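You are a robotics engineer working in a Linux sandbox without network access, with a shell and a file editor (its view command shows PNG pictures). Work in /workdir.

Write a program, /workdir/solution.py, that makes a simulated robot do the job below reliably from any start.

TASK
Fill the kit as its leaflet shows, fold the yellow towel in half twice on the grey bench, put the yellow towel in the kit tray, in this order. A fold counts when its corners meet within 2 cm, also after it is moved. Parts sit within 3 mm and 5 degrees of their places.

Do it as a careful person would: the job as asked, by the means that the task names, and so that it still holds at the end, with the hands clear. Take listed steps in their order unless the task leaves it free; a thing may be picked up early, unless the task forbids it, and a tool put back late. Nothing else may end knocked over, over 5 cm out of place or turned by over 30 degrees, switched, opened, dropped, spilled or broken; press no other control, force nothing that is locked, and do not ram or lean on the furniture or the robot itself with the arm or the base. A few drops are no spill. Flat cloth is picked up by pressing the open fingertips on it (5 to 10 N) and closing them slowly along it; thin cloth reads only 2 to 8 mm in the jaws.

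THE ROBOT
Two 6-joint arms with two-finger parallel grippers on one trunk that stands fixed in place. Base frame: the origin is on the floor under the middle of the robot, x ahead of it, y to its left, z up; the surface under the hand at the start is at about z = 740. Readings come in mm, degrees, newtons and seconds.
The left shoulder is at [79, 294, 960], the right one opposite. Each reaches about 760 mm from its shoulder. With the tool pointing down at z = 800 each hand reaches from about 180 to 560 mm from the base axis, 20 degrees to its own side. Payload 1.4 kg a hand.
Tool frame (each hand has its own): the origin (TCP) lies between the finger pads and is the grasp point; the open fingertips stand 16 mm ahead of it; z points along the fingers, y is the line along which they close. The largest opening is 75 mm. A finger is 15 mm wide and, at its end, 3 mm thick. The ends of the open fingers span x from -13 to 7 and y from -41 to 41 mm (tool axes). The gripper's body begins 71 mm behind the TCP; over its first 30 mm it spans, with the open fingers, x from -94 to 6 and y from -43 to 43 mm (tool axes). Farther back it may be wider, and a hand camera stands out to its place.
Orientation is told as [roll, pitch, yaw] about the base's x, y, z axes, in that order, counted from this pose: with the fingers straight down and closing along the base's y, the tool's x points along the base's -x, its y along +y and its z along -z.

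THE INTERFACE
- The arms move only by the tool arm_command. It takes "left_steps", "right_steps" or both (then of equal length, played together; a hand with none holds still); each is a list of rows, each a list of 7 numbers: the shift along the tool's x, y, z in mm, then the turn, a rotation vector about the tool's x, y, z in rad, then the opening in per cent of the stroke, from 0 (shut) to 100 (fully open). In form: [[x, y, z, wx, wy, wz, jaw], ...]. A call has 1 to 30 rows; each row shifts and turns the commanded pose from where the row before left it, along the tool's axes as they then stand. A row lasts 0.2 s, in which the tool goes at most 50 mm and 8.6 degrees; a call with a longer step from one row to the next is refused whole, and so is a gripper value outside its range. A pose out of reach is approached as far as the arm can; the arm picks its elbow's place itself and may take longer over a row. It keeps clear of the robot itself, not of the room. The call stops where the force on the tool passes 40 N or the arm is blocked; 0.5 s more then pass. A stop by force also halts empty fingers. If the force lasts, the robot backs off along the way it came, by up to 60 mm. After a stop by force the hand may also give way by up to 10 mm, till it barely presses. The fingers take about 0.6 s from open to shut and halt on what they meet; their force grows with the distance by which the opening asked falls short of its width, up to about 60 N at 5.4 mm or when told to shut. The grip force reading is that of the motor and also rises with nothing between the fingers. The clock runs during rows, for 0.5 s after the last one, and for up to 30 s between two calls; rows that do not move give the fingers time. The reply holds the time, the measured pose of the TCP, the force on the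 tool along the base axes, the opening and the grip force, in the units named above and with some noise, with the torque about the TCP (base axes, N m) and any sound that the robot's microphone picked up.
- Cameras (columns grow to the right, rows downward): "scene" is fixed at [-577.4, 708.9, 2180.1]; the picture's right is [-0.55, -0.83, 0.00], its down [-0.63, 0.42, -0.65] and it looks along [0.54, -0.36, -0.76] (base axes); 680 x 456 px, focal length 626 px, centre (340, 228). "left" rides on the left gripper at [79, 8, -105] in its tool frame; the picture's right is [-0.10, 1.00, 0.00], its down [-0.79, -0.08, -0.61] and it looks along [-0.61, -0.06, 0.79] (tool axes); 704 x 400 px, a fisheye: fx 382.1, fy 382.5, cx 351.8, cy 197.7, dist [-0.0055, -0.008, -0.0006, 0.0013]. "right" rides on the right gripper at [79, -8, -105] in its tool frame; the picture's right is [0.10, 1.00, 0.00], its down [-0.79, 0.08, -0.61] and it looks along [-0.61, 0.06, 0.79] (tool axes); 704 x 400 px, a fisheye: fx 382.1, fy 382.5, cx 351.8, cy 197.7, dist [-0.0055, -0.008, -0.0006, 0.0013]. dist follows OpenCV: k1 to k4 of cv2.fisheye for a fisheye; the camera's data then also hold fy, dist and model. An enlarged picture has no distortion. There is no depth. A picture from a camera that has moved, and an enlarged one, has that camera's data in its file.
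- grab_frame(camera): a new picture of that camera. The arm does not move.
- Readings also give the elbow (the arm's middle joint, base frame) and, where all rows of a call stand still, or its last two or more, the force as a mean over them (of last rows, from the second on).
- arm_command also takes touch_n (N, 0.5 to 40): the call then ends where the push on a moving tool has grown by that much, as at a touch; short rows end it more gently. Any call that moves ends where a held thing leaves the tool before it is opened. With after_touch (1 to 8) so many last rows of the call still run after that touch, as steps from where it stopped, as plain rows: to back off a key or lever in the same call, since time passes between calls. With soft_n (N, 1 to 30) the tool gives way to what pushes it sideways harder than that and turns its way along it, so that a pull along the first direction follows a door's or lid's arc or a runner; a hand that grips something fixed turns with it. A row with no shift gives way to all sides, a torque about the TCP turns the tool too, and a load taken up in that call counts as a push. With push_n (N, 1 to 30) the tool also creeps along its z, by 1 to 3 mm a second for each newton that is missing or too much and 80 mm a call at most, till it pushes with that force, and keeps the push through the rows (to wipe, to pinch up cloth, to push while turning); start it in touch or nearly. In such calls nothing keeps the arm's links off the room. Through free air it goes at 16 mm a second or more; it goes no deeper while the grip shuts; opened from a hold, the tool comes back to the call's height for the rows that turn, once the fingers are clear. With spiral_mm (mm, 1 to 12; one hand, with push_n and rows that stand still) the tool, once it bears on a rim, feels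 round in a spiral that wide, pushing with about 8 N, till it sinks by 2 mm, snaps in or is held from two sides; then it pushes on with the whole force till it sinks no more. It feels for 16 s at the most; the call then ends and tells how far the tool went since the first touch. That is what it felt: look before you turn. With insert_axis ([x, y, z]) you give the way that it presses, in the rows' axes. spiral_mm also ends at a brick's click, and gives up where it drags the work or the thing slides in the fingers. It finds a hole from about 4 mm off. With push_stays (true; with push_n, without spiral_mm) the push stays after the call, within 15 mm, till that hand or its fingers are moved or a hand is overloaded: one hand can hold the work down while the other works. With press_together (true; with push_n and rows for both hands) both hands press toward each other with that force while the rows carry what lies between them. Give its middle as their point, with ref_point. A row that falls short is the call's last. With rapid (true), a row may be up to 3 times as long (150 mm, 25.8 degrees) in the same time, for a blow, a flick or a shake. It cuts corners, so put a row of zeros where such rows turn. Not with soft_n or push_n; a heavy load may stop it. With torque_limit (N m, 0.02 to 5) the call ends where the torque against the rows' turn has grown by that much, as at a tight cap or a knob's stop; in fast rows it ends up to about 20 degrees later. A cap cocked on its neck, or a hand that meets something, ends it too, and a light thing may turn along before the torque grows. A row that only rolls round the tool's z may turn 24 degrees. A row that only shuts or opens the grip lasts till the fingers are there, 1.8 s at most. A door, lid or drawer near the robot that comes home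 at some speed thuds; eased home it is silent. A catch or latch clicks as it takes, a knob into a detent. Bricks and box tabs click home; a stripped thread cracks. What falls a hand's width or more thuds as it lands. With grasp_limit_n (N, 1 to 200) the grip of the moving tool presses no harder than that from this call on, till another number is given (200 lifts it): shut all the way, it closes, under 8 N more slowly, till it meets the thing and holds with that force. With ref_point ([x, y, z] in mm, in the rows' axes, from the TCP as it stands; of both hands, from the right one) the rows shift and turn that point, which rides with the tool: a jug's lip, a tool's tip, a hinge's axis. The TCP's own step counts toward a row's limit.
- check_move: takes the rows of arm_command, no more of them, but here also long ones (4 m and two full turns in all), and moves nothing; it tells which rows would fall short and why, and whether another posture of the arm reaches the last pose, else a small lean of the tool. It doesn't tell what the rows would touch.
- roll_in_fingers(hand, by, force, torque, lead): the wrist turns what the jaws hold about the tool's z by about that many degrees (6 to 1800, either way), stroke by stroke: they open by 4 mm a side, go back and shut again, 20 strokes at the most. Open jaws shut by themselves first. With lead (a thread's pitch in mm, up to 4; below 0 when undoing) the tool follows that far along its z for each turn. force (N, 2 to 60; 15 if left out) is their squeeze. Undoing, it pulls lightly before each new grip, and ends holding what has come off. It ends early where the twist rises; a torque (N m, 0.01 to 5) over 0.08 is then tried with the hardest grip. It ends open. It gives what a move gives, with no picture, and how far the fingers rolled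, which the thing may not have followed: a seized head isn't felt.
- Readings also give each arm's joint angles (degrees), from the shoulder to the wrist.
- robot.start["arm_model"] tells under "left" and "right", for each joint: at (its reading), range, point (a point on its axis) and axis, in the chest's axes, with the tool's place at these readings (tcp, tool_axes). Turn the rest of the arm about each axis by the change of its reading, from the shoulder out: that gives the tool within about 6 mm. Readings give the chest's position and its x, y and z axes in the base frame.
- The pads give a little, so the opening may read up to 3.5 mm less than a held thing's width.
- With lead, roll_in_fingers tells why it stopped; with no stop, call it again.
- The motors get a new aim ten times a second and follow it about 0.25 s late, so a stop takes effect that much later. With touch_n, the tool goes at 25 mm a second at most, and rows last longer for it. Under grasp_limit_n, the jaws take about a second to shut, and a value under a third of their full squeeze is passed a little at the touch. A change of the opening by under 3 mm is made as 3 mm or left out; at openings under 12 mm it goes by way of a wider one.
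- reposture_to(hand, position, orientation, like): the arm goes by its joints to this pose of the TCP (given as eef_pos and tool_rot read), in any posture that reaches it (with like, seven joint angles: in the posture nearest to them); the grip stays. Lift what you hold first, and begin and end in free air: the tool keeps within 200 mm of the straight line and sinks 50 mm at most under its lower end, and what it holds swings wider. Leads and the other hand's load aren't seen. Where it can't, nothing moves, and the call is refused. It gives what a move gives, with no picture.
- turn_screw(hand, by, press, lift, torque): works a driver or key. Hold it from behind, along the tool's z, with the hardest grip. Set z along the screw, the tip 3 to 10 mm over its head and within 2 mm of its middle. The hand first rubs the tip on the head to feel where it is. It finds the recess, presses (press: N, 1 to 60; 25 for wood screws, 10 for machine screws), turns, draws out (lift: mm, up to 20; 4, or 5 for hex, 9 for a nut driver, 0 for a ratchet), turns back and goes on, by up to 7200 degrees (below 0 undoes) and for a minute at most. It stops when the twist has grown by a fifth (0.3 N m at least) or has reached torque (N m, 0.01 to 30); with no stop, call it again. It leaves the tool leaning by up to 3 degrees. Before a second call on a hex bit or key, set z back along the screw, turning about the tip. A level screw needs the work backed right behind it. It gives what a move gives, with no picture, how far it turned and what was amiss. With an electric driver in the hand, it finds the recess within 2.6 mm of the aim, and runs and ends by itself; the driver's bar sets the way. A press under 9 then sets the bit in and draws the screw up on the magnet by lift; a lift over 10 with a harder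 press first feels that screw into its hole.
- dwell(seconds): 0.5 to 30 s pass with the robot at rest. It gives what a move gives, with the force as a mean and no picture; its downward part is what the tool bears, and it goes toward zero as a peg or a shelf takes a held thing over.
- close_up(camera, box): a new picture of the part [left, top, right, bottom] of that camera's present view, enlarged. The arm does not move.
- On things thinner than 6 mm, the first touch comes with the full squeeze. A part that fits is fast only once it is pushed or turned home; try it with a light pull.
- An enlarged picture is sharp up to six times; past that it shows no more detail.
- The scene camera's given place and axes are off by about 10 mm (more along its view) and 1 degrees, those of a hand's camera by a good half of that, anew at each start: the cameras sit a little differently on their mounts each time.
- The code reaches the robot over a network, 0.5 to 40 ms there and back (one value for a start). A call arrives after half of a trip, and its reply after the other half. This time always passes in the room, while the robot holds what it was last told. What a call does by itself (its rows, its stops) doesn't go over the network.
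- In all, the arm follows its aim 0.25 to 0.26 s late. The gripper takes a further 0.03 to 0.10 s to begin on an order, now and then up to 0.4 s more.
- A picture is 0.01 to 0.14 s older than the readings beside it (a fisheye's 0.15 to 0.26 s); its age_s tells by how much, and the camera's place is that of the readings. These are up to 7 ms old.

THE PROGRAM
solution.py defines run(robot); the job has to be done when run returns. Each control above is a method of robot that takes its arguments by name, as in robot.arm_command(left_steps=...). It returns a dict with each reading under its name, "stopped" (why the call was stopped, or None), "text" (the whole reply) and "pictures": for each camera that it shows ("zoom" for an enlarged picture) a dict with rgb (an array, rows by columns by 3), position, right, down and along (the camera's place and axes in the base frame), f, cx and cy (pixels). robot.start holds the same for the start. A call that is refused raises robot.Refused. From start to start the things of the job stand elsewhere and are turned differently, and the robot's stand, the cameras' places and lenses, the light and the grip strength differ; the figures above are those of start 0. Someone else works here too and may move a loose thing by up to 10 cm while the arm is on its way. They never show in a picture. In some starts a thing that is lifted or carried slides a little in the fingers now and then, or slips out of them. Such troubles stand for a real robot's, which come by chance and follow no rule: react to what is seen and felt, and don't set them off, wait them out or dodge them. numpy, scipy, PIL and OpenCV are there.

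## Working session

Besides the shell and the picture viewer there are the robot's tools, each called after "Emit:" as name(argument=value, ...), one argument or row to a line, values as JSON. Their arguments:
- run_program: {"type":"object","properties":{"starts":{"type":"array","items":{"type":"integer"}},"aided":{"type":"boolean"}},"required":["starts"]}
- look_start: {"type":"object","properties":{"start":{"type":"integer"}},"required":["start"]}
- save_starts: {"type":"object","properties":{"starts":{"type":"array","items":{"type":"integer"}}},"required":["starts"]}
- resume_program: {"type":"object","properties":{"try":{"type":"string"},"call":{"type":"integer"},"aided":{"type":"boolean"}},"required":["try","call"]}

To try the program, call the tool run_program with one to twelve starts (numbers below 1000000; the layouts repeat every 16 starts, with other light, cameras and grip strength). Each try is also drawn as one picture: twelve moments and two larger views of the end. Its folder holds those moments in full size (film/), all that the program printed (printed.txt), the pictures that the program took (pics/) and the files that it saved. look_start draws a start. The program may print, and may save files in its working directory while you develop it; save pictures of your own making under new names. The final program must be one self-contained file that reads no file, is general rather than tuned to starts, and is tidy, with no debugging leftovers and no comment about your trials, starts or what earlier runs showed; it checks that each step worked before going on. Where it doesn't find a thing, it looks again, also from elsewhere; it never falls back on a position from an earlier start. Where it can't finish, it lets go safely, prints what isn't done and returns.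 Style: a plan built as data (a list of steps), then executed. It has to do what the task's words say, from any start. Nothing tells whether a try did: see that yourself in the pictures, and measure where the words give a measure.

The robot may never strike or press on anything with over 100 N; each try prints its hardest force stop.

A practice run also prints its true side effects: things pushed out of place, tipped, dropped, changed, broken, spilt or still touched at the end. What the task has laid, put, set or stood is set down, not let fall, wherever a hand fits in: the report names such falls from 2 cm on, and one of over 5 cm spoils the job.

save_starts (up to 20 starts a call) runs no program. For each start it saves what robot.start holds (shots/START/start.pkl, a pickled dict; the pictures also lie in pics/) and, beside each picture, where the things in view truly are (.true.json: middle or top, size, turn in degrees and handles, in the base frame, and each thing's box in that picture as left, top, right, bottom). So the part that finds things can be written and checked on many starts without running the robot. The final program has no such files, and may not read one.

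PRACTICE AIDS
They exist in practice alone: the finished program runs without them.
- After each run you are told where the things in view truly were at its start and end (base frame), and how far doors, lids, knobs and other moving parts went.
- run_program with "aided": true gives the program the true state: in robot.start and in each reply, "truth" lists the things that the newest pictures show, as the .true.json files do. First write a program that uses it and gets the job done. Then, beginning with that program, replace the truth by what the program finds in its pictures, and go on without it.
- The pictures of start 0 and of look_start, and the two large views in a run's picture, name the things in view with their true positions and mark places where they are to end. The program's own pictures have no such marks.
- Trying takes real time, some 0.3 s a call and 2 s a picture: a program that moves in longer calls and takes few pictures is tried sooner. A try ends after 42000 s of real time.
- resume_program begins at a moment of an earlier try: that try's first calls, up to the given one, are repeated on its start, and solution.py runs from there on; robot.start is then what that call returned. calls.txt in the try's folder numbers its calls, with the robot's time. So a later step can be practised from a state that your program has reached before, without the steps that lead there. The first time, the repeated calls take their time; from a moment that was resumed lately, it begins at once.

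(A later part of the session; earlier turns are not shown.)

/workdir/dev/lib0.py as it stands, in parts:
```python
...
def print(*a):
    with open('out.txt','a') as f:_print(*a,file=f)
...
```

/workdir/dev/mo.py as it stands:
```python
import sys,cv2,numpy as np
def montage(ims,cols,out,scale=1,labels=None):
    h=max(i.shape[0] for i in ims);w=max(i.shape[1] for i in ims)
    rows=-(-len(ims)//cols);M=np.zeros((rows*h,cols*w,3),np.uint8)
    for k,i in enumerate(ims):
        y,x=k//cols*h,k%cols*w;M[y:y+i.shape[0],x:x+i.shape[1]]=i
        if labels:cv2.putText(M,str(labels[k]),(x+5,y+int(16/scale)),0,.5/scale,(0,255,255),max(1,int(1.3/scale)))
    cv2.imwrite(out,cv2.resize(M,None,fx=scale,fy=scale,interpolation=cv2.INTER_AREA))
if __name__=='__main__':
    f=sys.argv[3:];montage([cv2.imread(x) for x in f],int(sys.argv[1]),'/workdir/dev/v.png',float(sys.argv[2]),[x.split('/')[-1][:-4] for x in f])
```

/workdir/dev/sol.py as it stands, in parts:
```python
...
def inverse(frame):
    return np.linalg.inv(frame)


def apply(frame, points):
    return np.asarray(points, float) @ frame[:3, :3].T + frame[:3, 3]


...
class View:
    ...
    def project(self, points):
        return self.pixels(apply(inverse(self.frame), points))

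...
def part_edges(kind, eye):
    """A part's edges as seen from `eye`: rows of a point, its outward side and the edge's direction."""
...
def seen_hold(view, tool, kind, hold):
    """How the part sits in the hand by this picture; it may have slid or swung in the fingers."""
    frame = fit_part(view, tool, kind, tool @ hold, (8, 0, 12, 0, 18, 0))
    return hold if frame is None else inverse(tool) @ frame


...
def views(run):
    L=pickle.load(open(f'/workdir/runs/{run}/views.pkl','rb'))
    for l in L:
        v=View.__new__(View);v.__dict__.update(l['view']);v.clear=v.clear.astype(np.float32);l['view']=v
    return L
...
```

```bash
cd /workdir && cat src/b_tray.py src/d_parts.py src/e_leaflet.py
```

```text
# ---------------------------------------------------------------- the tray

TRAY_HALF = np.array([166.0, 114.0])
TRAY_RIM, TRAY_FLOOR, TRAY_WALL = 26.0, 5.0, 6.0
FOAM_TOP, FOAM_END = 17.0, -58.0
FOAM_MIDDLE, FOAM_HALF = np.array([-109.0, 0.0, FOAM_TOP]), np.array([51.0, 108.0])
BAY_MIDDLE = np.array([54.0, 0.0, TRAY_FLOOR])
PART_HEIGHT = 40.0
HALF_WIDTH = {"jar": 17.0, "stamp": 14.0}
POCKET_PLAY = 1.0
POCKETS = ([("jar", np.array([-85.0, y])) for y in (64, 0, -64)]
           + [("stamp", np.array([-136.0, y])) for y in (78, 26, -26, -78)])


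def section(kind, count=20):
    """Points round a jar's or a stamp's section of half width 1, with their outward normals."""
    if kind == "jar":
        points = toward(np.arange(count) * 360 / count)
        return points, points
    normals = np.repeat(toward(np.arange(4) * 90), count // 4, 0)
    return normals + np.tile(np.linspace(-0.75, 0.75, count // 4), 4)[:, None] * left_of(normals), normals


def straight_edge(first, last, z, bright_side):
    count = int(length(np.subtract(last, first)) / 6)
    return np.c_[raised(np.linspace(first, last, count), z), np.tile(raised(bright_side), (count, 1))]


def tray_edges(eye, taken):
    """The tray's edges that `eye` sees past the parts in the pockets `taken`.

    Each row holds a point and the direction of the edge's brighter side.
    """
    (x, y), (inner_x, inner_y) = TRAY_HALF, TRAY_HALF - TRAY_WALL
    lines = [([-inner_x, 4 - inner_y], [-inner_x, inner_y - 4], [-1, 0]),
             ([FOAM_END, 4 - inner_y], [FOAM_END, inner_y - 4], [1, 0])]
    if inner_x - eye[0] > eye[2] / 4:
        lines.append(([inner_x, 6 - inner_y], [inner_x, inner_y - 6], [1, 0]))
    for side in (-1, 1):
        lines += [([4 - x, side * y], [x - 4, side * y], [0, -side]),
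                  ([side * x, 4 - y], [side * x, y - 4], [-side, 0]),
                  ([4 - inner_x, side * inner_y], [FOAM_END - 4, side * inner_y], [0, side])]
        if inner_y - side * eye[1] > eye[2] / 4:
            lines.append(([FOAM_END + 15, side * inner_y], [inner_x - 8, side * inner_y], [0, side]))
    edges = [straight_edge(first, last, TRAY_RIM, bright) for first, last, bright in lines]
    for kind, middle in POCKETS:
        half = HALF_WIDTH[kind] + POCKET_PLAY
        shape, normals = section(kind)
        points = middle + half * shape
        for z, other in ((FOAM_TOP, TRAY_FLOOR), (TRAY_FLOOR, FOAM_TOP)):
            slope = (eye[:2] - points) / (eye[2] - z)
            past = np.linalg.norm(points + slope * (other - z) - middle, 2 if kind == "jar" else np.inf, axis=1)
            rim = points + slope * (TRAY_RIM - z)
            seen = (past < half - 0.3) & (abs(rim - FOAM_MIDDLE[:2]) < FOAM_HALF - 2).all(1)
            edges.append(np.c_[raised(points, z), raised(-normals)][seen])
    edges = np.vstack(edges)
    for middle, z in itertools.product(taken, np.linspace(FOAM_TOP, TRAY_FLOOR + PART_HEIGHT, 3)):
        sight = eye - edges[:, :3]
        edges = edges[length(edges[:, :2] + sight[:, :2] * (z - edges[:, 2:3]) / sight[:, 2:] - middle) > 22]
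    return edges


def edge_normals(view, frame, edges):
    """Pixels of the edge points and the direction across each edge in the picture."""
    points, sides = edges[:, :3], edges[:, 3:6]
    along = edges[:, 6:9] if edges.shape[1] > 6 else np.cross(sides, UP)
    pixels, ahead, aside = (view.project(apply(frame, points + 0.5 * step)) for step in (0, along, sides))
    across = unit(left_of(ahead - pixels))
    return pixels, across * np.sign(np.sum(across * (aside - pixels), 1))[:, None]


def seek_edges(image, clear, pixels, across, reach):
    """Offset of the strongest rise near each pixel (of the strongest change, in a colour image)."""
    offsets = np.arange(-reach - 1, reach + 1.01, 0.5)
    places = pixels[:, None] + offsets[:, None] * across[:, None]
    values = sample(image, places)
    rise, offsets = values[:, 2:] - values[:, :-2], offsets[1:-1]
    rise = length(rise) if rise.ndim == 3 else rise
    peak = np.argmax((rise * np.exp(-0.5 * (offsets / reach) ** 2))[:, 1:-1], 1) + 1
    strength = rise[np.arange(len(peak)), peak]
    weights = np.clip(rise - 0.4 * strength[:, None], 0, None) * (abs(offsets - offsets[peak, None]) < 2.1)
    visible = sample(clear, places).min(1) > 0.99
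    return weights @ offsets / (weights.sum(1) + 1e-9), visible & (strength > 5), visible


def fit_edges(view, image, frame, model, reaches, freedom, close=0.8):
    """Move `frame` till the model's edges lie on those of the image.

    `freedom` tells how far each shift and turn of the frame may be expected to go. Returns the
    frame, the number of edge points that fit within `close` pixels and their share of those in view.
    """
    guess, change = frame, np.zeros(6)
    stiffness = np.diag(0.1 / np.maximum(freedom, 1e-4) ** 2)
    for reach in reaches:
        edges = model(apply(inverse(frame), view.eye))
        pixels, across = edge_normals(view, frame, edges)
        offsets, found, visible = seek_edges(image, view.clear, pixels, across, reach)
        if found.sum() < 12:
            return guess, 0, 0.0
        points, across, aims = edges[found, :3], across[found], (pixels + across * offsets[:, None])[found]
        for _ in range(3):
            trials = [guess @ twist(change + step) for step in np.vstack([np.zeros(6), 0.01 * np.eye(6)])]
            misses = np.sum((aims - view.project(apply_each(np.array(trials), points))) * across, -1)
            slopes, miss = (misses[0] - misses[1:]) / 0.01, misses[0]
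            weighted = slopes / (1 + (4 * miss / reach) ** 2)
            change += np.linalg.solve(weighted @ slopes.T + stiffness, weighted @ miss - stiffness @ change)
        frame = guess @ twist(change)
    fitting = int(np.sum(abs(miss) < close))
    return frame, fitting, fitting / visible.sum()


def brightness(rgb):
    return cv2.GaussianBlur(rgb[..., :2].mean(-1).astype(np.float32), (0, 0), 0.7)


def track_tray(view, guess, reaches, taken=(), freedom=(30, 30, 30, 6, 6, 6)):
    """The tray's pose in this picture, or None if it isn't near the guess."""
    frame, fitting, share = fit_edges(view, brightness(view.rgb), guess, lambda eye: tray_edges(eye, taken),
                                      reaches, freedom)
    view.dbg = (fitting, round(share, 2))
    return frame if fitting > 90 and share > 0.62 or fitting > 45 and share > 0.85 else None


def tray_template(yaw, step, taken):
    """The dark foam with its pale rim and pockets, from above."""
    points = grid([-140, -140], [140, 140], step) @ yawed(yaw)[:2, :2] + FOAM_MIDDLE[:2]
    off = abs(points - FOAM_MIDDLE[:2]) - FOAM_HALF
    inside, pale = off.max(-1) < TRAY_WALL, off.max(-1) > 0
    for kind, middle in POCKETS:
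        pale |= length(points - middle) < HALF_WIDTH[kind]
    for middle in taken:
        inside &= length(points - middle) > 22
    template = inside * (pale - pale[inside].mean())
    return template.astype(np.float32), inside.astype(np.float32)


def search_tray(view, taken=(), step=5.0):
    """The tray's pose from anywhere in this picture, or None."""
    points = raised(grid(view.eye[:2] - 550, view.eye[:2] + 550, step), FOAM_TOP)
    colours, seen = view.colours(points)
    if not seen.any():
        return None
    plan = brightness(np.where(seen[..., None], colours, np.median(colours[seen])))
    matches = []
    for yaw in range(0, 360, 6):
        template, inside = tray_template(yaw, step, taken)
        mean, square = (cv2.filter2D(plan ** power, -1, inside / inside.sum()) for power in (1, 2))
        score = cv2.filter2D(plan, -1, template) / np.sqrt(np.maximum(square - mean ** 2, 0) + 200)
        best = np.unravel_index(np.argmax(score), score.shape)
        matches.append((score[best], pose(points[best], yawed(yaw)) @ pose(-FOAM_MIDDLE)))
    matches.sort(key=lambda match: -match[0])
    for (_, guess), first in itertools.product(matches[:5], (8, 16)):
        frame = track_tray(view, guess, (first, first, 8, 6, 4, 3, 2, 2), taken)
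        if frame is not None:
            return frame
    return None


# ---------------------------------------------------------------- finding the parts

@dataclass(eq=False)
class Part:
    """A jar or a stamp. Its frame stands in the middle of its foot."""

    kind: str
    tint: np.ndarray
    frame: np.ndarray
    motif: np.ndarray

    @property
    def place(self):
        return self.frame[:2, 3]

    def is_like(self, other):
        return self.kind == other.kind and unit(self.tint) @ unit(other.tint) > np.cos(np.radians(24))

    def turned_like(self, model):
        """This part with its frame turned so that its motif lies in it as the model's does."""
        mine, theirs = (cv2.GaussianBlur(part.motif, (0, 0), 1.2) for part in (self, model))
        fits = [cv2.matchTemplate(np.rot90(mine, -k).copy(), theirs[5:-5, 5:-5], cv2.TM_CCOEFF_NORMED).max()
                for k in range(4)]
        quarters = int(np.argmax(fits)) if self.kind == "stamp" else 0
        part = Part(self.kind, self.tint, self.frame @ pose([0, 0, 0], yawed(90 * quarters)),
                    np.rot90(self.motif, -quarters))
        part.dbg = (np.round(np.sort(fits)[::-1][:2] * 100), self.dbg[1])
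        return part


def chroma(colours):
    """Where colours lie on the colour wheel: hue as the direction, saturation as the length."""
    return colours @ toward(np.array([0, 120, 240])) / (colours.max(-1, keepdims=True) + 0.08)


def balanced(view):
    """The picture in units of the bench's own grey."""
    points = grid(*BENCH, 8)
    colours, seen = view.colours(raised(points))
    seen &= (abs(points[..., 1]) > TRAY_HALF[1] + 20) & (points[..., 0] < 220)
    colours = colours[seen] if seen.sum() > 50 else view.rgb.reshape(-1, 3)
    blueness = (colours[:, 2] + 1.0) / (colours[:, 0] + 1.0)
    greyest = colours[(blueness >= np.percentile(blueness, 40)) & (blueness <= np.percentile(blueness, 80))]
    return (cv2.GaussianBlur(view.rgb, (0, 0), 0.6) / np.median(greyest, 0)).astype(np.float32)


def top_outline(kind, count=40):
    shape, normals = section(kind, count)
    return np.c_[raised(HALF_WIDTH[kind] * shape, PART_HEIGHT), raised(normals)]


def outline_scores(plan, kind, yaw):
    """How well the outline of a part's top fits at each cell of a plan with 1 mm cells."""
    outline = top_outline(kind, 20).reshape(-1, 2, 3) @ yawed(yaw).T
    total, edges = 0, {}
    for (x, y, _), normal in outline:
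        direction = round(float(heading(normal))) % 180
        if direction not in edges:
            c, s = toward(direction).tolist()
            step = np.sqrt(abs(c * c * plan[0] + 2 * c * s * plan[1] + s * s * plan[2]))
            edges[direction] = step / (step + 0.05)
        total = total + np.roll(edges[direction], (-round(x), -round(y)), (0, 1))
    return total / len(outline)


def describe(kind, frame, colours_at):
    """A part with the tint and the motif of its top; `colours_at` gives the colours of points."""
    points = raised(grid([-12, -12], [12, 12], 0.5), PART_HEIGHT)
    top = colours_at(apply(frame, points))
    tints = chroma(top)[length(points[..., :2]) < 12]
    return Part(kind, np.average(tints, 0, length(tints) ** 3 + 1e-9), frame, top.min(-1))


def parts_in(view, area, foot=0.0):
    """The upright parts in that area, with their feet at that height, whose tops the picture shows."""
    image = balanced(view)
    logarithm = np.log(image + 0.25)
    places = raised(grid(*area, 1.0), foot)
    pixels = view.project(places + PART_HEIGHT * UP)
    along_x, along_y = np.gradient(cv2.GaussianBlur(sample(logarithm, pixels), (0, 0), 0.7), axis=(0, 1))
    plain = cv2.erode(sample(view.clear, pixels), np.ones((3, 3)))
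    plan = [plain * np.sum(a * b, -1) for a, b in ((along_x, along_x), (along_x, along_y), (along_y, along_y))]
    colourful = length(cv2.blur(chroma(sample(image, pixels)), (21, 21)))
    found = []
    for kind, yaws, least in (("jar", [0], 0.17), ("stamp", range(0, 90, 6), 0.08)):
        scores = np.array([outline_scores(plan, kind, yaw) for yaw in yaws])
        best = scores.max(0) * (colourful > least)
        peaks = np.argwhere((best > 0.5) & (best == ndimage.maximum_filter(best, 7)))
        for row, column in sorted(peaks.tolist(), key=lambda cell: -best[tuple(cell)])[:50]:
            guess = pose(places[row, column], yawed(yaws[np.argmax(scores[:, row, column])]))
            frame, fitting, _ = fit_edges(view, 100 * logarithm, guess, lambda eye: top_outline(kind),
                                          (3, 2), [3, 3, 0, 0, 0, 5 * (kind == "stamp")], 1.2)
            part = describe(kind, frame, lambda points: sample(image, view.project(points)))
            rough = np.std((part.motif - cv2.GaussianBlur(part.motif, (0, 0), 4))[5:-5, 5:-5])
            part.dbg = (best[row, column], fitting, round(float(rough), 3))
            if fitting >= 28 and (rough < 0.03 if kind == "jar" else rough > 0.04 and part.motif.max() > 0.5):
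                found.append((best[row, column] + fitting / 100, part))
    parts = []
    for _, part in sorted(found, key=lambda entry: -entry[0]):
        if all(length(part.place - other.place) > 26 for other in parts):
            parts.append(part)
    return parts


def body_points(kind, frame, margin=0.0):
    """Points round a part's foot and top."""
    shape = section("jar", 12)[0] if kind == "jar" else toward(np.arange(45, 360, 90)) * np.sqrt(2)
    return apply(frame, np.vstack([raised(shape * (HALF_WIDTH[kind] + margin), z) for z in (0, PART_HEIGHT)]))


def notice_parts(work, view, area):
    """Note the loose parts that the picture shows in that area; returns their orders."""
    noticed = []
    for part in parts_in(view, np.clip(area, *BENCH)):
        top = apply(part.frame, PART_HEIGHT * UP)
        alike = [order for order in work.orders if order.is_like(part)]
        if alike and work.leaflet_room(top) > 10 and work.tray_room(top * [1, 1, 0]) > 8:
            order = max(alike, key=lambda order: unit(order.tint) @ part.tint)
            if order not in noticed and order not in work.filled and unit(view.eye - top)[2] > 0.5:
                work.parts[order] = part.turned_like(order)
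                noticed.append(order)
    return noticed


def find_parts(work, orders=None):
    """Look for the parts beside the tray, then all over the bench, till all of them are seen."""
    missing = set(work.orders if orders is None else orders)
    beside = np.array([BENCH[0] + 30, [290, -140]])
    for area, within in ((beside, 420), (beside, 330), (BENCH + [[30, 30], [-130, -500]], 450)):
        points = raised(grid(*area, 35), PART_HEIGHT).reshape(-1, 3)
        points = points[(work.leaflet_room(points) > 20) & (work.tray_room(points) > 20)]
        for view in work.survey(work.right, points, 5, border=40, within=within, steepness=0.65):
            missing -= set(notice_parts(work, view, area + [[-50], [50]]))
            if not missing:
                return
    raise Failure(f"{len(missing)} of the kit's parts could not be found")


# ---------------------------------------------------------------- the leaflet

def tray_box(tray):
    corners = np.array(list(itertools.product((-1, 1), (-1, 1), (0, 1))))
    return apply(tray, corners * [*TRAY_HALF, TRAY_RIM])


def leaflet_foot(views):
    """The longest straight step from grey to white behind the tray: its frame and half its length."""
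    along = np.arange(BENCH[0, 1], 560.0, 4.0)
    lines = np.array([pose([x, 0, 0], yawed(yaw)) for x in range(160, 360, 2) for yaw in range(-20, 21)])
    gain, count = 0, 0
    for view in views:
        (grey, near), (white, far) = (view.colours(apply_each(lines, along[:, None] * [0, 1, 0] + [x, 0, 0]))
                                      for x in (-6, 4))
        rise = np.log((white + 1.0) / (grey + 1.0)).min(-1)
        gain, count = gain + near * far * np.clip(rise - 0.14, -0.1, 0.1), count + near * far
    total = np.cumsum(np.where(count, gain / np.maximum(count, 1), -0.005), 1)
    line, last = np.unravel_index(np.argmax(total - np.minimum.accumulate(total, 1)), total.shape)
    first = np.argmin(total[line, :last + 1])
    return lines[line] @ pose([0, (along[first] + along[last]) / 2, 0]), (along[last] - along[first]) / 2


def find_leaflet(work):
    """Find where the leaflet stands, so that it can be read and kept clear of."""
    views = []
    for middle in (60, -60, 180, 0):
        strip = raised(grid([190, middle - 300], [290, middle + 300], 50)).reshape(-1, 3)
        for view in work.survey(work.right, strip, 2, within=750, steepness=0.3):
            view.hide(tray_box(work.tray), 2)
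            views.append(view)
        foot, half_width = leaflet_foot(views)
        if half_width > 195:
            work.leaflet = foot, half_width
            return
    raise Failure("the leaflet was not found")


def drawn_foam(view, board, quarter):
    """The corners of the dark foam in the plan that this quarter of the leaflet shows."""
    colours, seen = view.colours(apply(board, raised(grid(*quarter, 0.25))))
    dark = seen & (colours[..., 1] < 0.4 * np.percentile(colours[..., 1], 90))
    dark = cv2.morphologyEx(np.uint8(dark), cv2.MORPH_OPEN, np.ones((6, 6)))
    outlines = cv2.findContours(dark, cv2.RETR_EXTERNAL, cv2.CHAIN_APPROX_SIMPLE)[0]
    if not outlines:
        return None
    corners = quarter[0] + 0.25 * cv2.boxPoints(cv2.minAreaRect(max(outlines, key=cv2.contourArea)))[:, ::-1]
    return apply(board, raised(corners[np.argsort(heading(corners - corners.mean(0)))]))


def drawn_parts(view, corners):
    """The parts that the plan shows in the pockets, with their frames in the tray."""
    foam = FOAM_MIDDLE[:2] + np.array([[-1, -1], [1, -1], [1, 1], [-1, 1]]) * FOAM_HALF
    to_leaflet = np.linalg.lstsq(raised(foam, 1), corners, rcond=None)[0]
    image = np.float32(1.6 * view.rgb / np.percentile(view.rgb, 90, (0, 1)))
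    return [describe(kind, pose(raised(middle, TRAY_FLOOR)),
                     lambda points: sample(image, view.project(raised(points, 1) @ to_leaflet)))
            for kind, middle in POCKETS]


def read_leaflet(work):
    """Read from the leaflet's plan which part goes into which pocket, and which way round."""
    arm, (foot, half_width) = work.right, work.leaflet
    board = foot @ twist([0, 0, 0, 0, LEAFLET_LEAN - 90, 0])
    quarter = np.array([[6, 30 - half_width], [130, -25]])
    marks = apply(board, raised(grid(*quarter, 30))).reshape(-1, 3)
    for within in (330, 400, 480):
        work.face(arm, marks, within=within, normal=board[:3, 2], steepness=0.6)
        corners = drawn_foam(work.look(arm, marks), board, quarter)
        if corners is None:
            continue
        view = work.look(arm, corners + 0.3 * (corners - corners.mean(0)))
        orders = drawn_parts(view, corners)
        log([(o.kind, round(heading(o.tint)), round(length(o.tint), 2)) for o in orders])
        distinct = not any(first.is_like(second) for first, second in itertools.combinations(orders, 2))
        if distinct and all(length(order.tint) > 0.15 for order in orders):
            work.orders = orders
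            return
    raise Failure("the leaflet could not be read")
```

```bash
cd /workdir && cat src/f_kit.py && cat dev/m1.py && cat dev/h2.py && cat vt.sh
```

```text
# ---------------------------------------------------------------- filling the kit

GRIP_HEIGHT, CARRY_HEIGHT = 36.0, 54.0
JAW_SPARE = 18.0
# Half width and height of the lines that run round a part's side.
SIDE_LINES = {"jar": [(15.3, 0), (16, 26.5), (17, 32)], "stamp": [(13, 0), (14, 12)]}


def hand_points(arm, opening):
    """The hand's outline, with further points all along the fingers."""
    shares = np.array([0.1, 0.2, 0.35, 0.5, 0.75])[:, None, None]
    fingers = [hull[:4] + shares * (hull[4:] - hull[:4]) for hull in gripper_hulls(opening)[:2]]
    return np.vstack([arm.outline(opening), *fingers[0], *fingers[1]])


def parts_room(work, points, but):
    """Distance of points from all parts but one."""
    frames = {order: part.frame for order, part in work.parts.items()}
    frames.update({order: work.tray @ order.frame for order in work.filled})
    room = np.full(points.shape[:-1], 500.0)
    for order in set(frames) - {but}:
        x, y, z = np.moveaxis(apply(inverse(frames[order]), points), -1, 0)
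        across = [np.hypot(x, y)] if order.kind == "jar" else [abs(x), abs(y)]
        room = np.minimum(room, outside(*np.subtract(across, HALF_WIDTH[order.kind]), z - PART_HEIGHT))
    return room


def hand_merit(work, order, tools, opening, in_tray=False):
    """How freely the hand can come down to each pose and rise again; negative where it cannot."""
    arm = work.right
    above = shifted(tools, CARRY_HEIGHT * UP)
    merit = np.min([arm.slack(tools) - 1.5, arm.slack(above) - 1.5,
                    arm.body_room(tools) - 6, arm.body_room(above) - 6], 0)
    points = apply_each(tools[merit > 0], hand_points(arm, opening))
    rooms = [points[..., 2] - 8, work.leaflet_room(points) - 6, parts_room(work, points, order) - 3,
             work.tray_room(points) + (6 if in_tray else -3)]
    merit[merit > 0] = np.minimum(merit[merit > 0], np.min(rooms, (0, 2), initial=8))
    return merit


def grips(work, order, askew):
    """Ways to take a part: the hand's poses, how the part then sits in it, and their merits."""
    part = work.parts[order]
    yaws = np.arange(0, 360, 10) if order.kind == "jar" else np.add.outer(np.arange(0, 360, 90), askew)
    yaw, lean, roll = (axis.ravel() for axis in np.meshgrid(yaws, np.arange(-24, 53, 4), np.arange(-12, 13, 4)))
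    tools = part.frame @ pose(GRIP_HEIGHT * UP, hand_axes(yaw, lean, roll))
    slew = wrapped(yaw, 90) * (order.kind == "stamp")
    holds = inverse(pose(GRIP_HEIGHT * UP, hand_axes(yaw - slew, lean)))
    merit = hand_merit(work, order, tools, 2 * HALF_WIDTH[order.kind] + JAW_SPARE)
    fit = merit > 0
    return tools[fit], holds[fit], (merit - 0.1 * abs(lean) - 0.5 * abs(roll) - 0.3 * abs(slew))[fit]


def seats(order):
    """The poses in which a part may sit in its pocket."""
    yaws = np.arange(0, 360, 15) if order.kind == "jar" else np.zeros(1)
    return order.frame @ pose([0, 0, 0], turn(np.radians(yaws)[:, None] * UP))


def resting_places(work, order):
    """Free places on the bench, within easy reach, where a part can be set down and taken anew."""
    arm = work.right
    points = raised(grid(*BENCH + [[50, 50], [0, -700]], 20), 15).reshape(-1, 3)
    room = np.min([parts_room(work, points, order), work.tray_room(points), work.leaflet_room(points)], 0)
    ease = np.minimum(room, 70) - 0.3 * abs(length(points[:, :2] - arm.shoulder[:2]) - 370)
    chosen = raised(points[room > 40][np.argsort(-ease[room > 40])[:12]])
    return np.array([pose(place, yawed(yaw)) for place in chosen for yaw in range(0, 360, 30)]).reshape(-1, 4, 4)


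def best_goal(work, order, hold, direct):
    """The seat, or else the resting place, that is easiest to reach with the part so held; or None."""
    goals = seats(order) if direct else resting_places(work, order)
    tools = (work.tray @ goals if direct else goals) @ inverse(hold)
    merit = hand_merit(work, order, tools, 2 * HALF_WIDTH[order.kind] + 8, direct)
    turns = abs(work.right.angles_for(tools)[:, 5]) + abs(heading(goals[:, :3, 0])) / 100
    return goals[np.argmax(np.where(merit > 0, merit - turns, -np.inf))] if (merit > 0).any() else None


def plan_transfer(work, order, direct):
    """The best grip and goal that take a part to its pocket, or else to a resting place; or None."""
    tools, holds, merits = grips(work, order, [0] if direct else np.arange(-40, 41, 10))
    for k in np.argsort(-merits)[:60]:
        goal = best_goal(work, order, holds[k], direct)
        if goal is not None:
            return tools[k], holds[k], goal
    return None


def holding(arm, order):
    return arm.width > 2 * HALF_WIDTH[order.kind] - 6


def part_edges(kind, eye):
    """A part's edges as seen from `eye`: rows of a point, its outward side and the edge's direction."""
    shape, normals = section(kind, 40)
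    facing = np.sum((eye[:2] - HALF_WIDTH[kind] * shape) * normals, 1) > 0
    lines = [np.c_[raised(half * shape, z), raised(normals)][facing] for half, z in SIDE_LINES[kind]]
    edges = np.vstack([top_outline(kind), *lines])
    return np.c_[edges, np.cross(edges[:, 3:], UP)]


def fit_part(view, tool, kind, frame, spans):
    """The part's pose by this picture, or None; `spans` limit the search along and about the tool's axes."""
    image = 100 * np.log(cv2.GaussianBlur(np.float32(view.rgb), (0, 0), 1.0) + 12)
    hold = inverse(tool) @ frame
    edges = part_edges(kind, apply(inverse(frame), view.eye))
    edges = np.c_[apply(hold, edges[:, :3]), edges[:, 3:6] @ hold[:3, :3].T, edges[:, 6:] @ hold[:3, :3].T]
    slides = np.array(list(itertools.product(*(range(-span, span + 1, step)
                                               for span, step in zip(spans, (1, 1, 2, 3, 3, 3))))))
    trials = tool @ pose(slides[:, :3], turn(np.radians(slides[:, 3:])))
    pixels, across = view.project(apply_each(trials, edges[:, :3])), edge_normals(view, tool, edges)[1]
    steps = length(sample(image, pixels + 1.5 * across) - sample(image, pixels - 1.5 * across))
    scores = np.mean(steps / (steps + 15), 1) - 0.004 * length(slides * [1, 1, 1, 0.5, 0.5, 0.5])
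    whole = copy.copy(view)
    whole.clear = np.ones_like(view.clear)
    best, _, share = fit_edges(whole, image, trials[np.argmax(scores)], lambda eye: edges, (4, 3, 2),
                               np.array(spans) / 12 + [1, 1, 0.5, 0.3, 0.3, 0.3], 1.0)
    view.dbg = (slides[np.argmax(scores)], round(scores.max(), 2), round(share, 2))
    VIEWS[-1].update(fit=best @ hold, kind=kind, guess=frame)
    return best @ hold if share > 0.55 and scores.max() > 0.55 else None


def seen_hold(view, tool, kind, hold):
    """How the part sits in the hand by this picture; it may have slid or swung in the fingers."""
    frame = fit_part(view, tool, kind, tool @ hold, (8, 0, 12, 0, 18, 0))
    return hold if frame is None else inverse(tool) @ frame


def take(work, order, tool):
    """Look at the part from just above, and lift it if it still stands where the grip expects it."""
    arm, expected = work.right, work.parts[order]
    arm.jaw = 2 * HALF_WIDTH[order.kind] + JAW_SPARE
    work.swing(arm, shifted(tool, 38 * UP), GRIP_HEIGHT + CARRY_HEIGHT)
    work.tag = 'hover'
    view = work.look(arm)
    noticed = notice_parts(work, view, expected.place + [[-130], [130]])
    distance, angle = gap(expected.frame, work.parts[order].frame)
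    if distance > 8 or angle > 10:
        log('moved', distance, angle)
        return False
    frame = fit_part(view, arm.tool, order.kind, work.parts[order].frame, (10, 8, 10, 0, 0, 0))
    log('take', order.kind, round(heading(order.tint)), expected.place, order in noticed, round(distance, 1), round(angle), view.dbg)
    if frame is None and order not in noticed:
        find_parts(work, [order])
        return False
    tool = shifted(tool, (work.parts[order].frame if frame is None else frame)[:3, 3] - expected.frame[:3, 3])
    work.move({arm: [shifted(tool, 26 * UP), shifted(tool, 1.5 * UP)]}, step=10, rest=1)
    work.settle({arm: tool}, 3, 2)
    work.set_jaws({arm: 0}, grasp_limit_n=40)
    log('  gripped', arm.width, (inverse(tool) @ arm.tool)[:3, 3])
    work.move({arm: [shifted(tool, CARRY_HEIGHT * UP)]}, step=18)
    if holding(arm, order):
        del work.parts[order]
    return holding(arm, order)


def tray_near(work, view):
    """The tray's pose as this picture shows it, if it is still where it was."""
    return track_tray(view, work.tray, (12, 8, 5, 3, 2, 2), work.taken, (10, 10, 3, 1, 1, 3))


def line_up(work, order, hold, seat):
    """Bring the held part just over its pocket; returns how it is held and where the seat is."""
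    arm, tray = work.right, work.tray
    for clearance in (22, 15):
        view = work.look(arm)
        VIEWS[-1].update(hold=hold, kind=order.kind)
        hold = seen_hold(view, arm.tool, order.kind, hold)
        d = view.dbg
        view.hide(body_points(order.kind, arm.tool @ hold, 2), 2)
        tray = tray_near(work, view)
        log('  hold', *d, 'tray', view.dbg)
        if tray is None or not holding(arm, order):
            return hold, None
        work.tray = levelled(tray)
        work.move({arm: [shifted(tray @ seat @ inverse(hold), clearance * UP)]}, step=12, rest=1)
    return hold, tray @ seat


def sink(work, hold, seat):
    """Lower the part into its pocket, feeling for the pocket if the part stays on the rim."""
    arm, goal = work.right, seat @ inverse(hold)
    depth = FOAM_TOP - TRAY_FLOOR

    def offset():
        return (inverse(seat) @ arm.tool @ hold)[:3, 3]

    for _ in range(3):
        for _ in range(3):
            if length(offset()[:2]) > 0.8 or offset()[2] < depth:
                work.move({arm: [shifted(goal, (depth + 2) * UP)]}, step=6, rest=1)
        o = [offset()]
        for _ in range(5):
            across = -0.6 * seat[:3, :2] @ offset()[:2]
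            work.move({arm: [shifted(goal, across + 4 * UP)]}, step=5, rest=1)
            o.append(offset())
            if offset()[2] < depth - 5:
                log('  down', *o)
                work.move({arm: [goal]}, step=3, rest=1)
                return True
        log('  stuck', *o)
    work.play({arm: [[0] * 7] * 3}, push_n=6, spiral_mm=5, insert_axis=(-arm.tool[2, :3]).tolist())
    log('  spiral', offset())
    return offset()[2] < 3


def is_seated(work, view, order):
    """Whether the picture shows the part down in its pocket, the right way round."""
    tray = tray_near(work, view)
    seat = (work.tray if tray is None else tray) @ order.frame
    for part in parts_in(view, seat[:2, 3] + [[-40], [40]], seat[2, 3]):
        distance, angle = gap(seat, part.turned_like(order).frame)
        log('  seated', view.dbg, round(distance, 1), round(angle, 1), part.dbg)
        if part.is_like(order) and distance < 2.5 and (order.kind == "jar" or angle < 4):
            return True
    return False


def insert(work, order, hold, seat):
    """Put the held part into its pocket, and take it up again as long as it does not sit well."""
    arm, width = work.right, 2 * HALF_WIDTH[order.kind]
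    for _ in range(4):
        above = shifted(work.tray @ seat @ inverse(hold), (CARRY_HEIGHT - TRAY_FLOOR) * UP)
        if not (work.swing(arm, above, GRIP_HEIGHT + CARRY_HEIGHT) and holding(arm, order)):
            break
        work.tag = 'held'
        hold, place = line_up(work, order, hold, seat)
        if place is None:
            refind_tray(work, arm)
        elif sink(work, hold, place):
            goal = arm.tool
            work.set_jaws({arm: width + 8})
            work.move({arm: [shifted(goal, 25 * UP)]}, step=9)
            arm.jaw = width + JAW_SPARE
            work.move({arm: [shifted(goal, 55 * UP)]}, rest=2)
            work.filled.add(order)
            work.tag = 'done'
            if is_seated(work, work.look(arm), order):
                return
            work.filled.remove(order)
            work.move({arm: [shifted(goal, 4 * UP)]}, step=12, rest=1)
            work.set_jaws({arm: 0})
    set_down(work, order, hold, best_goal(work, order, hold, False))


def set_down(work, order, hold, place):
    """Stand the held part on the bench, and see where it is."""
    arm = work.right
    if holding(arm, order):
        if place is None:
            raise Failure(f"there is no room to set the {order.kind} down")
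        work.swing(arm, shifted(place @ inverse(hold), 22 * UP), GRIP_HEIGHT + CARRY_HEIGHT)
        goal = place @ inverse(seen_hold(work.look(arm), arm.tool, order.kind, hold))
        work.move({arm: [shifted(goal, 8 * UP), shifted(goal, -UP)]}, step=5, rest=1)
        work.set_jaws({arm: 2 * HALF_WIDTH[order.kind] + JAW_SPARE})
        work.move({arm: [shifted(goal, 45 * UP)]}, step=15, rest=2)
        work.tag = 'rest'
        if order in notice_parts(work, work.look(arm), place[:2, 3] + [[-80], [80]]):
            return
    find_parts(work, [order])


def fill_pockets(work, kind):
    """Put all parts of this kind into their pockets, the nearest first."""
    for _ in range(12):
        pending = [order for order in work.parts if order.kind == kind]
        if not pending:
            return
        pending.sort(key=lambda order: length(work.parts[order].place - work.right.shoulder[:2]))
        for direct, order in itertools.product((True, False), pending):
            transfer = plan_transfer(work, order, direct)
            if transfer:
                break
        else:
            raise Failure(f"no {kind} that is left can be reached")
        tool, hold, goal = transfer
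        if take(work, order, tool):
            (insert if direct else set_down)(work, order, hold, goal)
    raise Failure(f"not every {kind} went into its pocket")
@guarded
def run(robot):
    w=startup(robot)
    w.tag='leaf';find_leaflet(w);save_state(w);w.tag='read';read_leaflet(w);w.tag='parts';find_parts(w)
    fill_pockets(w,'jar');fill_pockets(w,'stamp');w.park(w.right)
def begin(robot,s=12):
    global w,L,R
    st=pickle.load(open(f'/workdir/shots/{s}/start.pkl','rb'));cur=robot.start
    robot.start=st;w=Workplace(robot);load_state(w,pickle.load(open(f'/workdir/dev/state{s}.pkl','rb')));w.sc=View(st['pictures']['scene'])
    w.call('dwell',seconds=.5);L,R=w.arms
    for a in w.arms:a.jaw=0 if a.width<11 else a.width
    return w
def C():return apply(TT(),Rig.truth['yellow towel']['own_corners'])
def scene(c,r=260):
    u,v=w.sc.project(apply(inverse(TT()),raised(c) if len(c)==2 else c));k=w.sc.focal[0]*r/length(w.sc.eye-apply(inverse(TT()),raised(c)))
    w.call('close_up',camera='scene',box=[int(max(0,u-k*1.3)),int(max(0,v-k)),int(min(680,u+k*1.3)),int(min(456,v+k))])
def say(t):log(t,*[x for a in w.arms for x in (apply(a.tool,[0,0,16]),a.width)],C().round().astype(int).tolist(),Rig.truth['yellow towel']['lies_open'])
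def tip_pose(place,axes):
    axes=np.asarray(axes);drop=np.minimum(axes[...,2,0]*7,axes[...,2,0]*-13)
    return pose(np.asarray(place,float)-FINGERTIP*axes[...,2]-drop[...,None]*UP,axes)
def ease(arm,place,yaw,lean=0,roll=0,k=1.0):
    d=grid([-60,-60],[60,60],3).reshape(-1,2);T=tip_pose(place,Rotation.from_euler('ZXY',np.c_[np.full(len(d),yaw),roll+d[:,1],-lean-d[:,0]],degrees=True).as_matrix()@FINGERS_DOWN)
    return T[np.argmin(length(d*[1,k])+100*np.maximum(4-arm.slack(T),0))]
def pinch(G,opening=55,push=7,n=8):
    w.set_jaws({a:opening for a in G})
    for a,T in G.items():w.swing(a,shifted(T,[0,0,30]))
    w.move({a:[shifted(T,[0,0,10])] for a,T in G.items()},step=10);w.move({a:[shifted(T,[0,0,1])] for a,T in G.items()},step=5);say('above')
    w.bear_down(G,push);say('press');log([w.last[h+'_ft_force'] for h in HANDS])
    j=opening/.75;w.play({a:[[0]*6+[x] for x in np.linspace(j,0,n+1)[1:]]+[[0]*7]*2 for a in G});say('shut')
    w.bear_down(G,-push);say('unload')
def lookb():
    for a in w.arms:w.look(a)
def away():
    w.move({a:[at_height(a.tool,max(a.tool[2,3],120))] for a in w.arms});w.park(R);w.swing(L,pose([-130,80,190],hand_axes(-50)));scene(C().mean(0),230);say('end')
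def shove(a,path,opening=70,push=4):
    # path: (xy,yaw)
    T=[ease(a,raised(p,2),y,k=9) for p,y in path];w.set_jaws({a:opening});w.swing(a,shifted(T[0],[0,0,30]));w.move({a:[shifted(T[0],[0,0,10])]},step=10);w.move({a:[T[0]]},step=5);w.bear_down([a],push)
    z=a.tool[2,3]-T[0][2,3];w.move({a:[shifted(t,z*UP) for t in T[1:]]},step=14,rest=1);say('slid');w.bear_down([a],-push);w.move({a:[shifted(a.tool,[0,0,60])]},step=20)
def carry(P,n,yaw,lean,path,step=25):
    w.move({a:[ease(a,raised(P[a]+s*n,z),yaw[a],lean[a],roll*np.sign(left_of(toward(yaw[a]))@n)) for s,z,roll in path] for a in P},step=step,rest=2)
def pinch2(G,opening=70,mid=22,push=7,lift=5,lim=200):
    w.set_jaws({a:opening for a in G})
    for a,T in G.items():w.swing(a,shifted(T,[0,0,30]))
    w.move({a:[shifted(T,[0,0,10])] for a,T in G.items()},step=10);w.move({a:[shifted(T,[0,0,1])] for a,T in G.items()},step=5);w.bear_down(G,push)
    w.play({a:[[0]*6+[x/.75] for x in np.linspace(opening,mid,7)[1:]] for a in G});say('ridge')
    w.move({a:[shifted(a.preloaded(a.tool,(push+3)*UP),lift*UP)] for a in G},step=6)
    w.play({a:[[0]*6+[x/.75] for x in (mid-7,8,0,0)] for a in G},grasp_limit_n=lim);say('shut')
def param():
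    L_=open('/workdir/dev/par.txt').read().split('\n');open('/workdir/dev/par.txt','w').write('\n'.join(L_[1:]));log(L_[0]);return eval(L_[0])
def say(t):log(t,*[(a.width,round(apply(a.tool,[0,0,16])[2])) for a in (R,L)],C().round().astype(int).tolist())
#!/bin/bash
# vt.sh Nruns tagregex cols scale [slice]
cd /workdir/dev; python3 -c "
from sol import *
from mo import montage
import os,re
ims=[];lab=[]
R=sorted(os.listdir('../runs'));a='$1'
for r in (R[-int(a):] if a.isdigit() else [x for x in R if re.search(a,x)]):
  V=[v for v in views(r) if re.search('$2',v['tag'])][${5:-:}];ims+=[cv2.resize(v['view'].rgb[...,::-1],None,fx=min(1,400/v['view'].rgb.shape[0],704/v['view'].rgb.shape[1]),fy=min(1,400/v['view'].rgb.shape[0],704/v['view'].rgb.shape[1]),interpolation=cv2.INTER_AREA) for v in V];lab+=[f\"{r[9:]} {v['n']} {v['tag']}\" for v in V]
montage(ims,${3:-4},'v.png',${4:-.55},lab)"
```

View /workdir/start0/pics/000_scene.png

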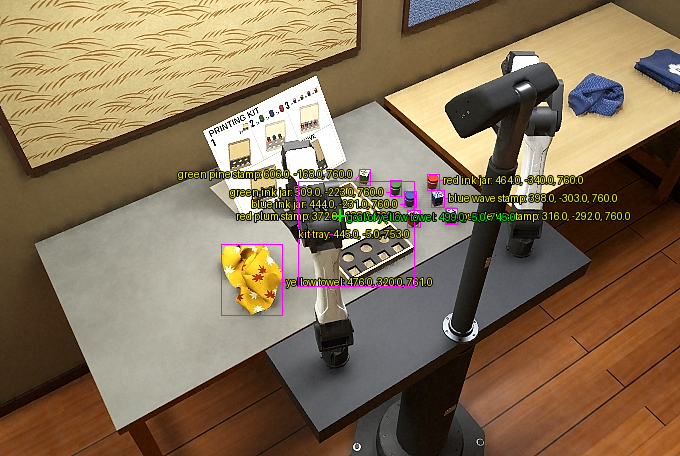

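```bash
cd /workdir/dev && ls ../runs | tail -22 | tr '\n' ' '; cat mo.py; python3 -c "
from sol import *
import os,collections
for r in sorted(os.listdir('../runs'))[-16:]:
  try:V=views(r)
  except Exception as e:continue
  print(r,dict(collections.Counter(v['tag'] for v in V)), sum('hold' in v for v in V))
V=views('038_start14');v=[v for v in V if v['tag']=='held'][-1];print(v.keys());print(list(v['truth'].values())[2])
"; nproc
```

```text
025_start12 026_start12 027_start12 028_start12 029_start12 030_start12 031_start12 032_start1 033_start12 034_start0 034_start13 034_start5 034_start7 035_start12 035_start7 036_start12 037_start13 037_start14 037_start7 038_start13 038_start14 038_start7 import sys,cv2,numpy as np
def montage(ims,cols,out,scale=1,labels=None):
    h=max(i.shape[0] for i in ims);w=max(i.shape[1] for i in ims)
    rows=-(-len(ims)//cols);M=np.zeros((rows*h,cols*w,3),np.uint8)
    for k,i in enumerate(ims):
        y,x=k//cols*h,k%cols*w;M[y:y+i.shape[0],x:x+i.shape[1]]=i
        if labels:cv2.putText(M,str(labels[k]),(x+5,y+int(16/scale)),0,.5/scale,(0,255,255),max(1,int(1.3/scale)))
    cv2.imwrite(out,cv2.resize(M,None,fx=scale,fy=scale,interpolation=cv2.INTER_AREA))
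if __name__=='__main__':
    f=sys.argv[3:];montage([cv2.imread(x) for x in f],int(sys.argv[1]),'/workdir/dev/v.png',float(sys.argv[2]),[x.split('/')[-1][:-4] for x in f])
031_start12 {'': 1} 0
032_start1 {} 0
033_start12 {} 0
034_start0 {'': 21, 'leaf': 1, 'parts': 4} 0
034_start13 {'': 21, 'leaf': 1, 'parts': 4} 0
034_start5 {'': 21, 'leaf': 2, 'parts': 4} 0
034_start7 {'': 21, 'leaf': 1, 'parts': 4} 0
035_start12 {'': 21, 'leaf': 2, 'read': 2} 0
035_start7 {'': 21, 'leaf': 1, 'read': 2} 0
036_start12 {'leaf': 1, 'read': 2, 'parts': 2, 'hover': 16, 'held': 14, 'done': 7} 14
037_start13 {'': 21, 'leaf': 1, 'read': 2, 'parts': 3, 'hover': 65, 'held': 12, 'done': 5} 12
037_start14 {'': 21, 'leaf': 1, 'read': 2, 'parts': 3, 'hover': 61, 'held': 12, 'done': 6} 12
037_start7 {'leaf': 2, 'read': 2, 'parts': 3, 'hover': 55, 'held': 4, 'done': 2} 4
038_start13 {'leaf': 1, 'read': 2, 'parts': 3, 'hover': 17, 'held': 2, 'done': 1} 2
038_start14 {'leaf': 2, 'read': 2, 'parts': 2, 'hover': 13, 'held': 14, 'done': 22, 'rest': 2} 14
038_start7 {'leaf': 2, 'read': 2, 'parts': 3, 'hover': 7, 'held': 16, 'done': 7} 16
dict_keys(['view', 'n', 'hand', 'tool', 'width', 'truth', 'tag', 'hold', 'kind', 'fit', 'guess'])
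{'name': 'green pine stamp', 'centre': [309.0, -81.0, 765.0], 'size': [28.0, 28.0, 40.0], 'yaw': -90.0, 'tilt': 0, 'foot_top_z': [745.0, 785.0]}
2
```

```bash
cd /workdir/dev && cat > t8.py <<'E'
from sol import *
from mo import montage
import sys
ims=[];lab=[]
for r in sys.argv[1:]:
  for v in views(r):
    if 'hold' not in v:continue
    V=v['view'];h=seen_hold(V,v['tool'],v['kind'],v['hold']);fr=v['tool']@h
    c=V.project(apply(v['tool'],[0,0,10]));x,y=(c-90).astype(int);im=cv2.resize(V.rgb[y:y+180,x:x+180,::-1],None,fx=2,fy=2,interpolation=cv2.INTER_CUBIC)
    e=part_edges(v['kind'],apply(inverse(fr),V.eye))
    for p in (V.project(apply(fr,e[:,:3]))-[x,y]+.5)*2-.5:cv2.circle(im,tuple(p.round().astype(int).tolist()),1,(0,255,255),-1)
    ims.append(im);lab.append(f"{v['n']} {np.round(apply(h,[0,0,36])).astype(int)} {V.dbg[1:]}".replace('np.float64','').replace('np.float32',''))
montage(ims,5,'v.png',.85,lab)
E
python3 t8.py 038_start14
```

```text
(no output)
```

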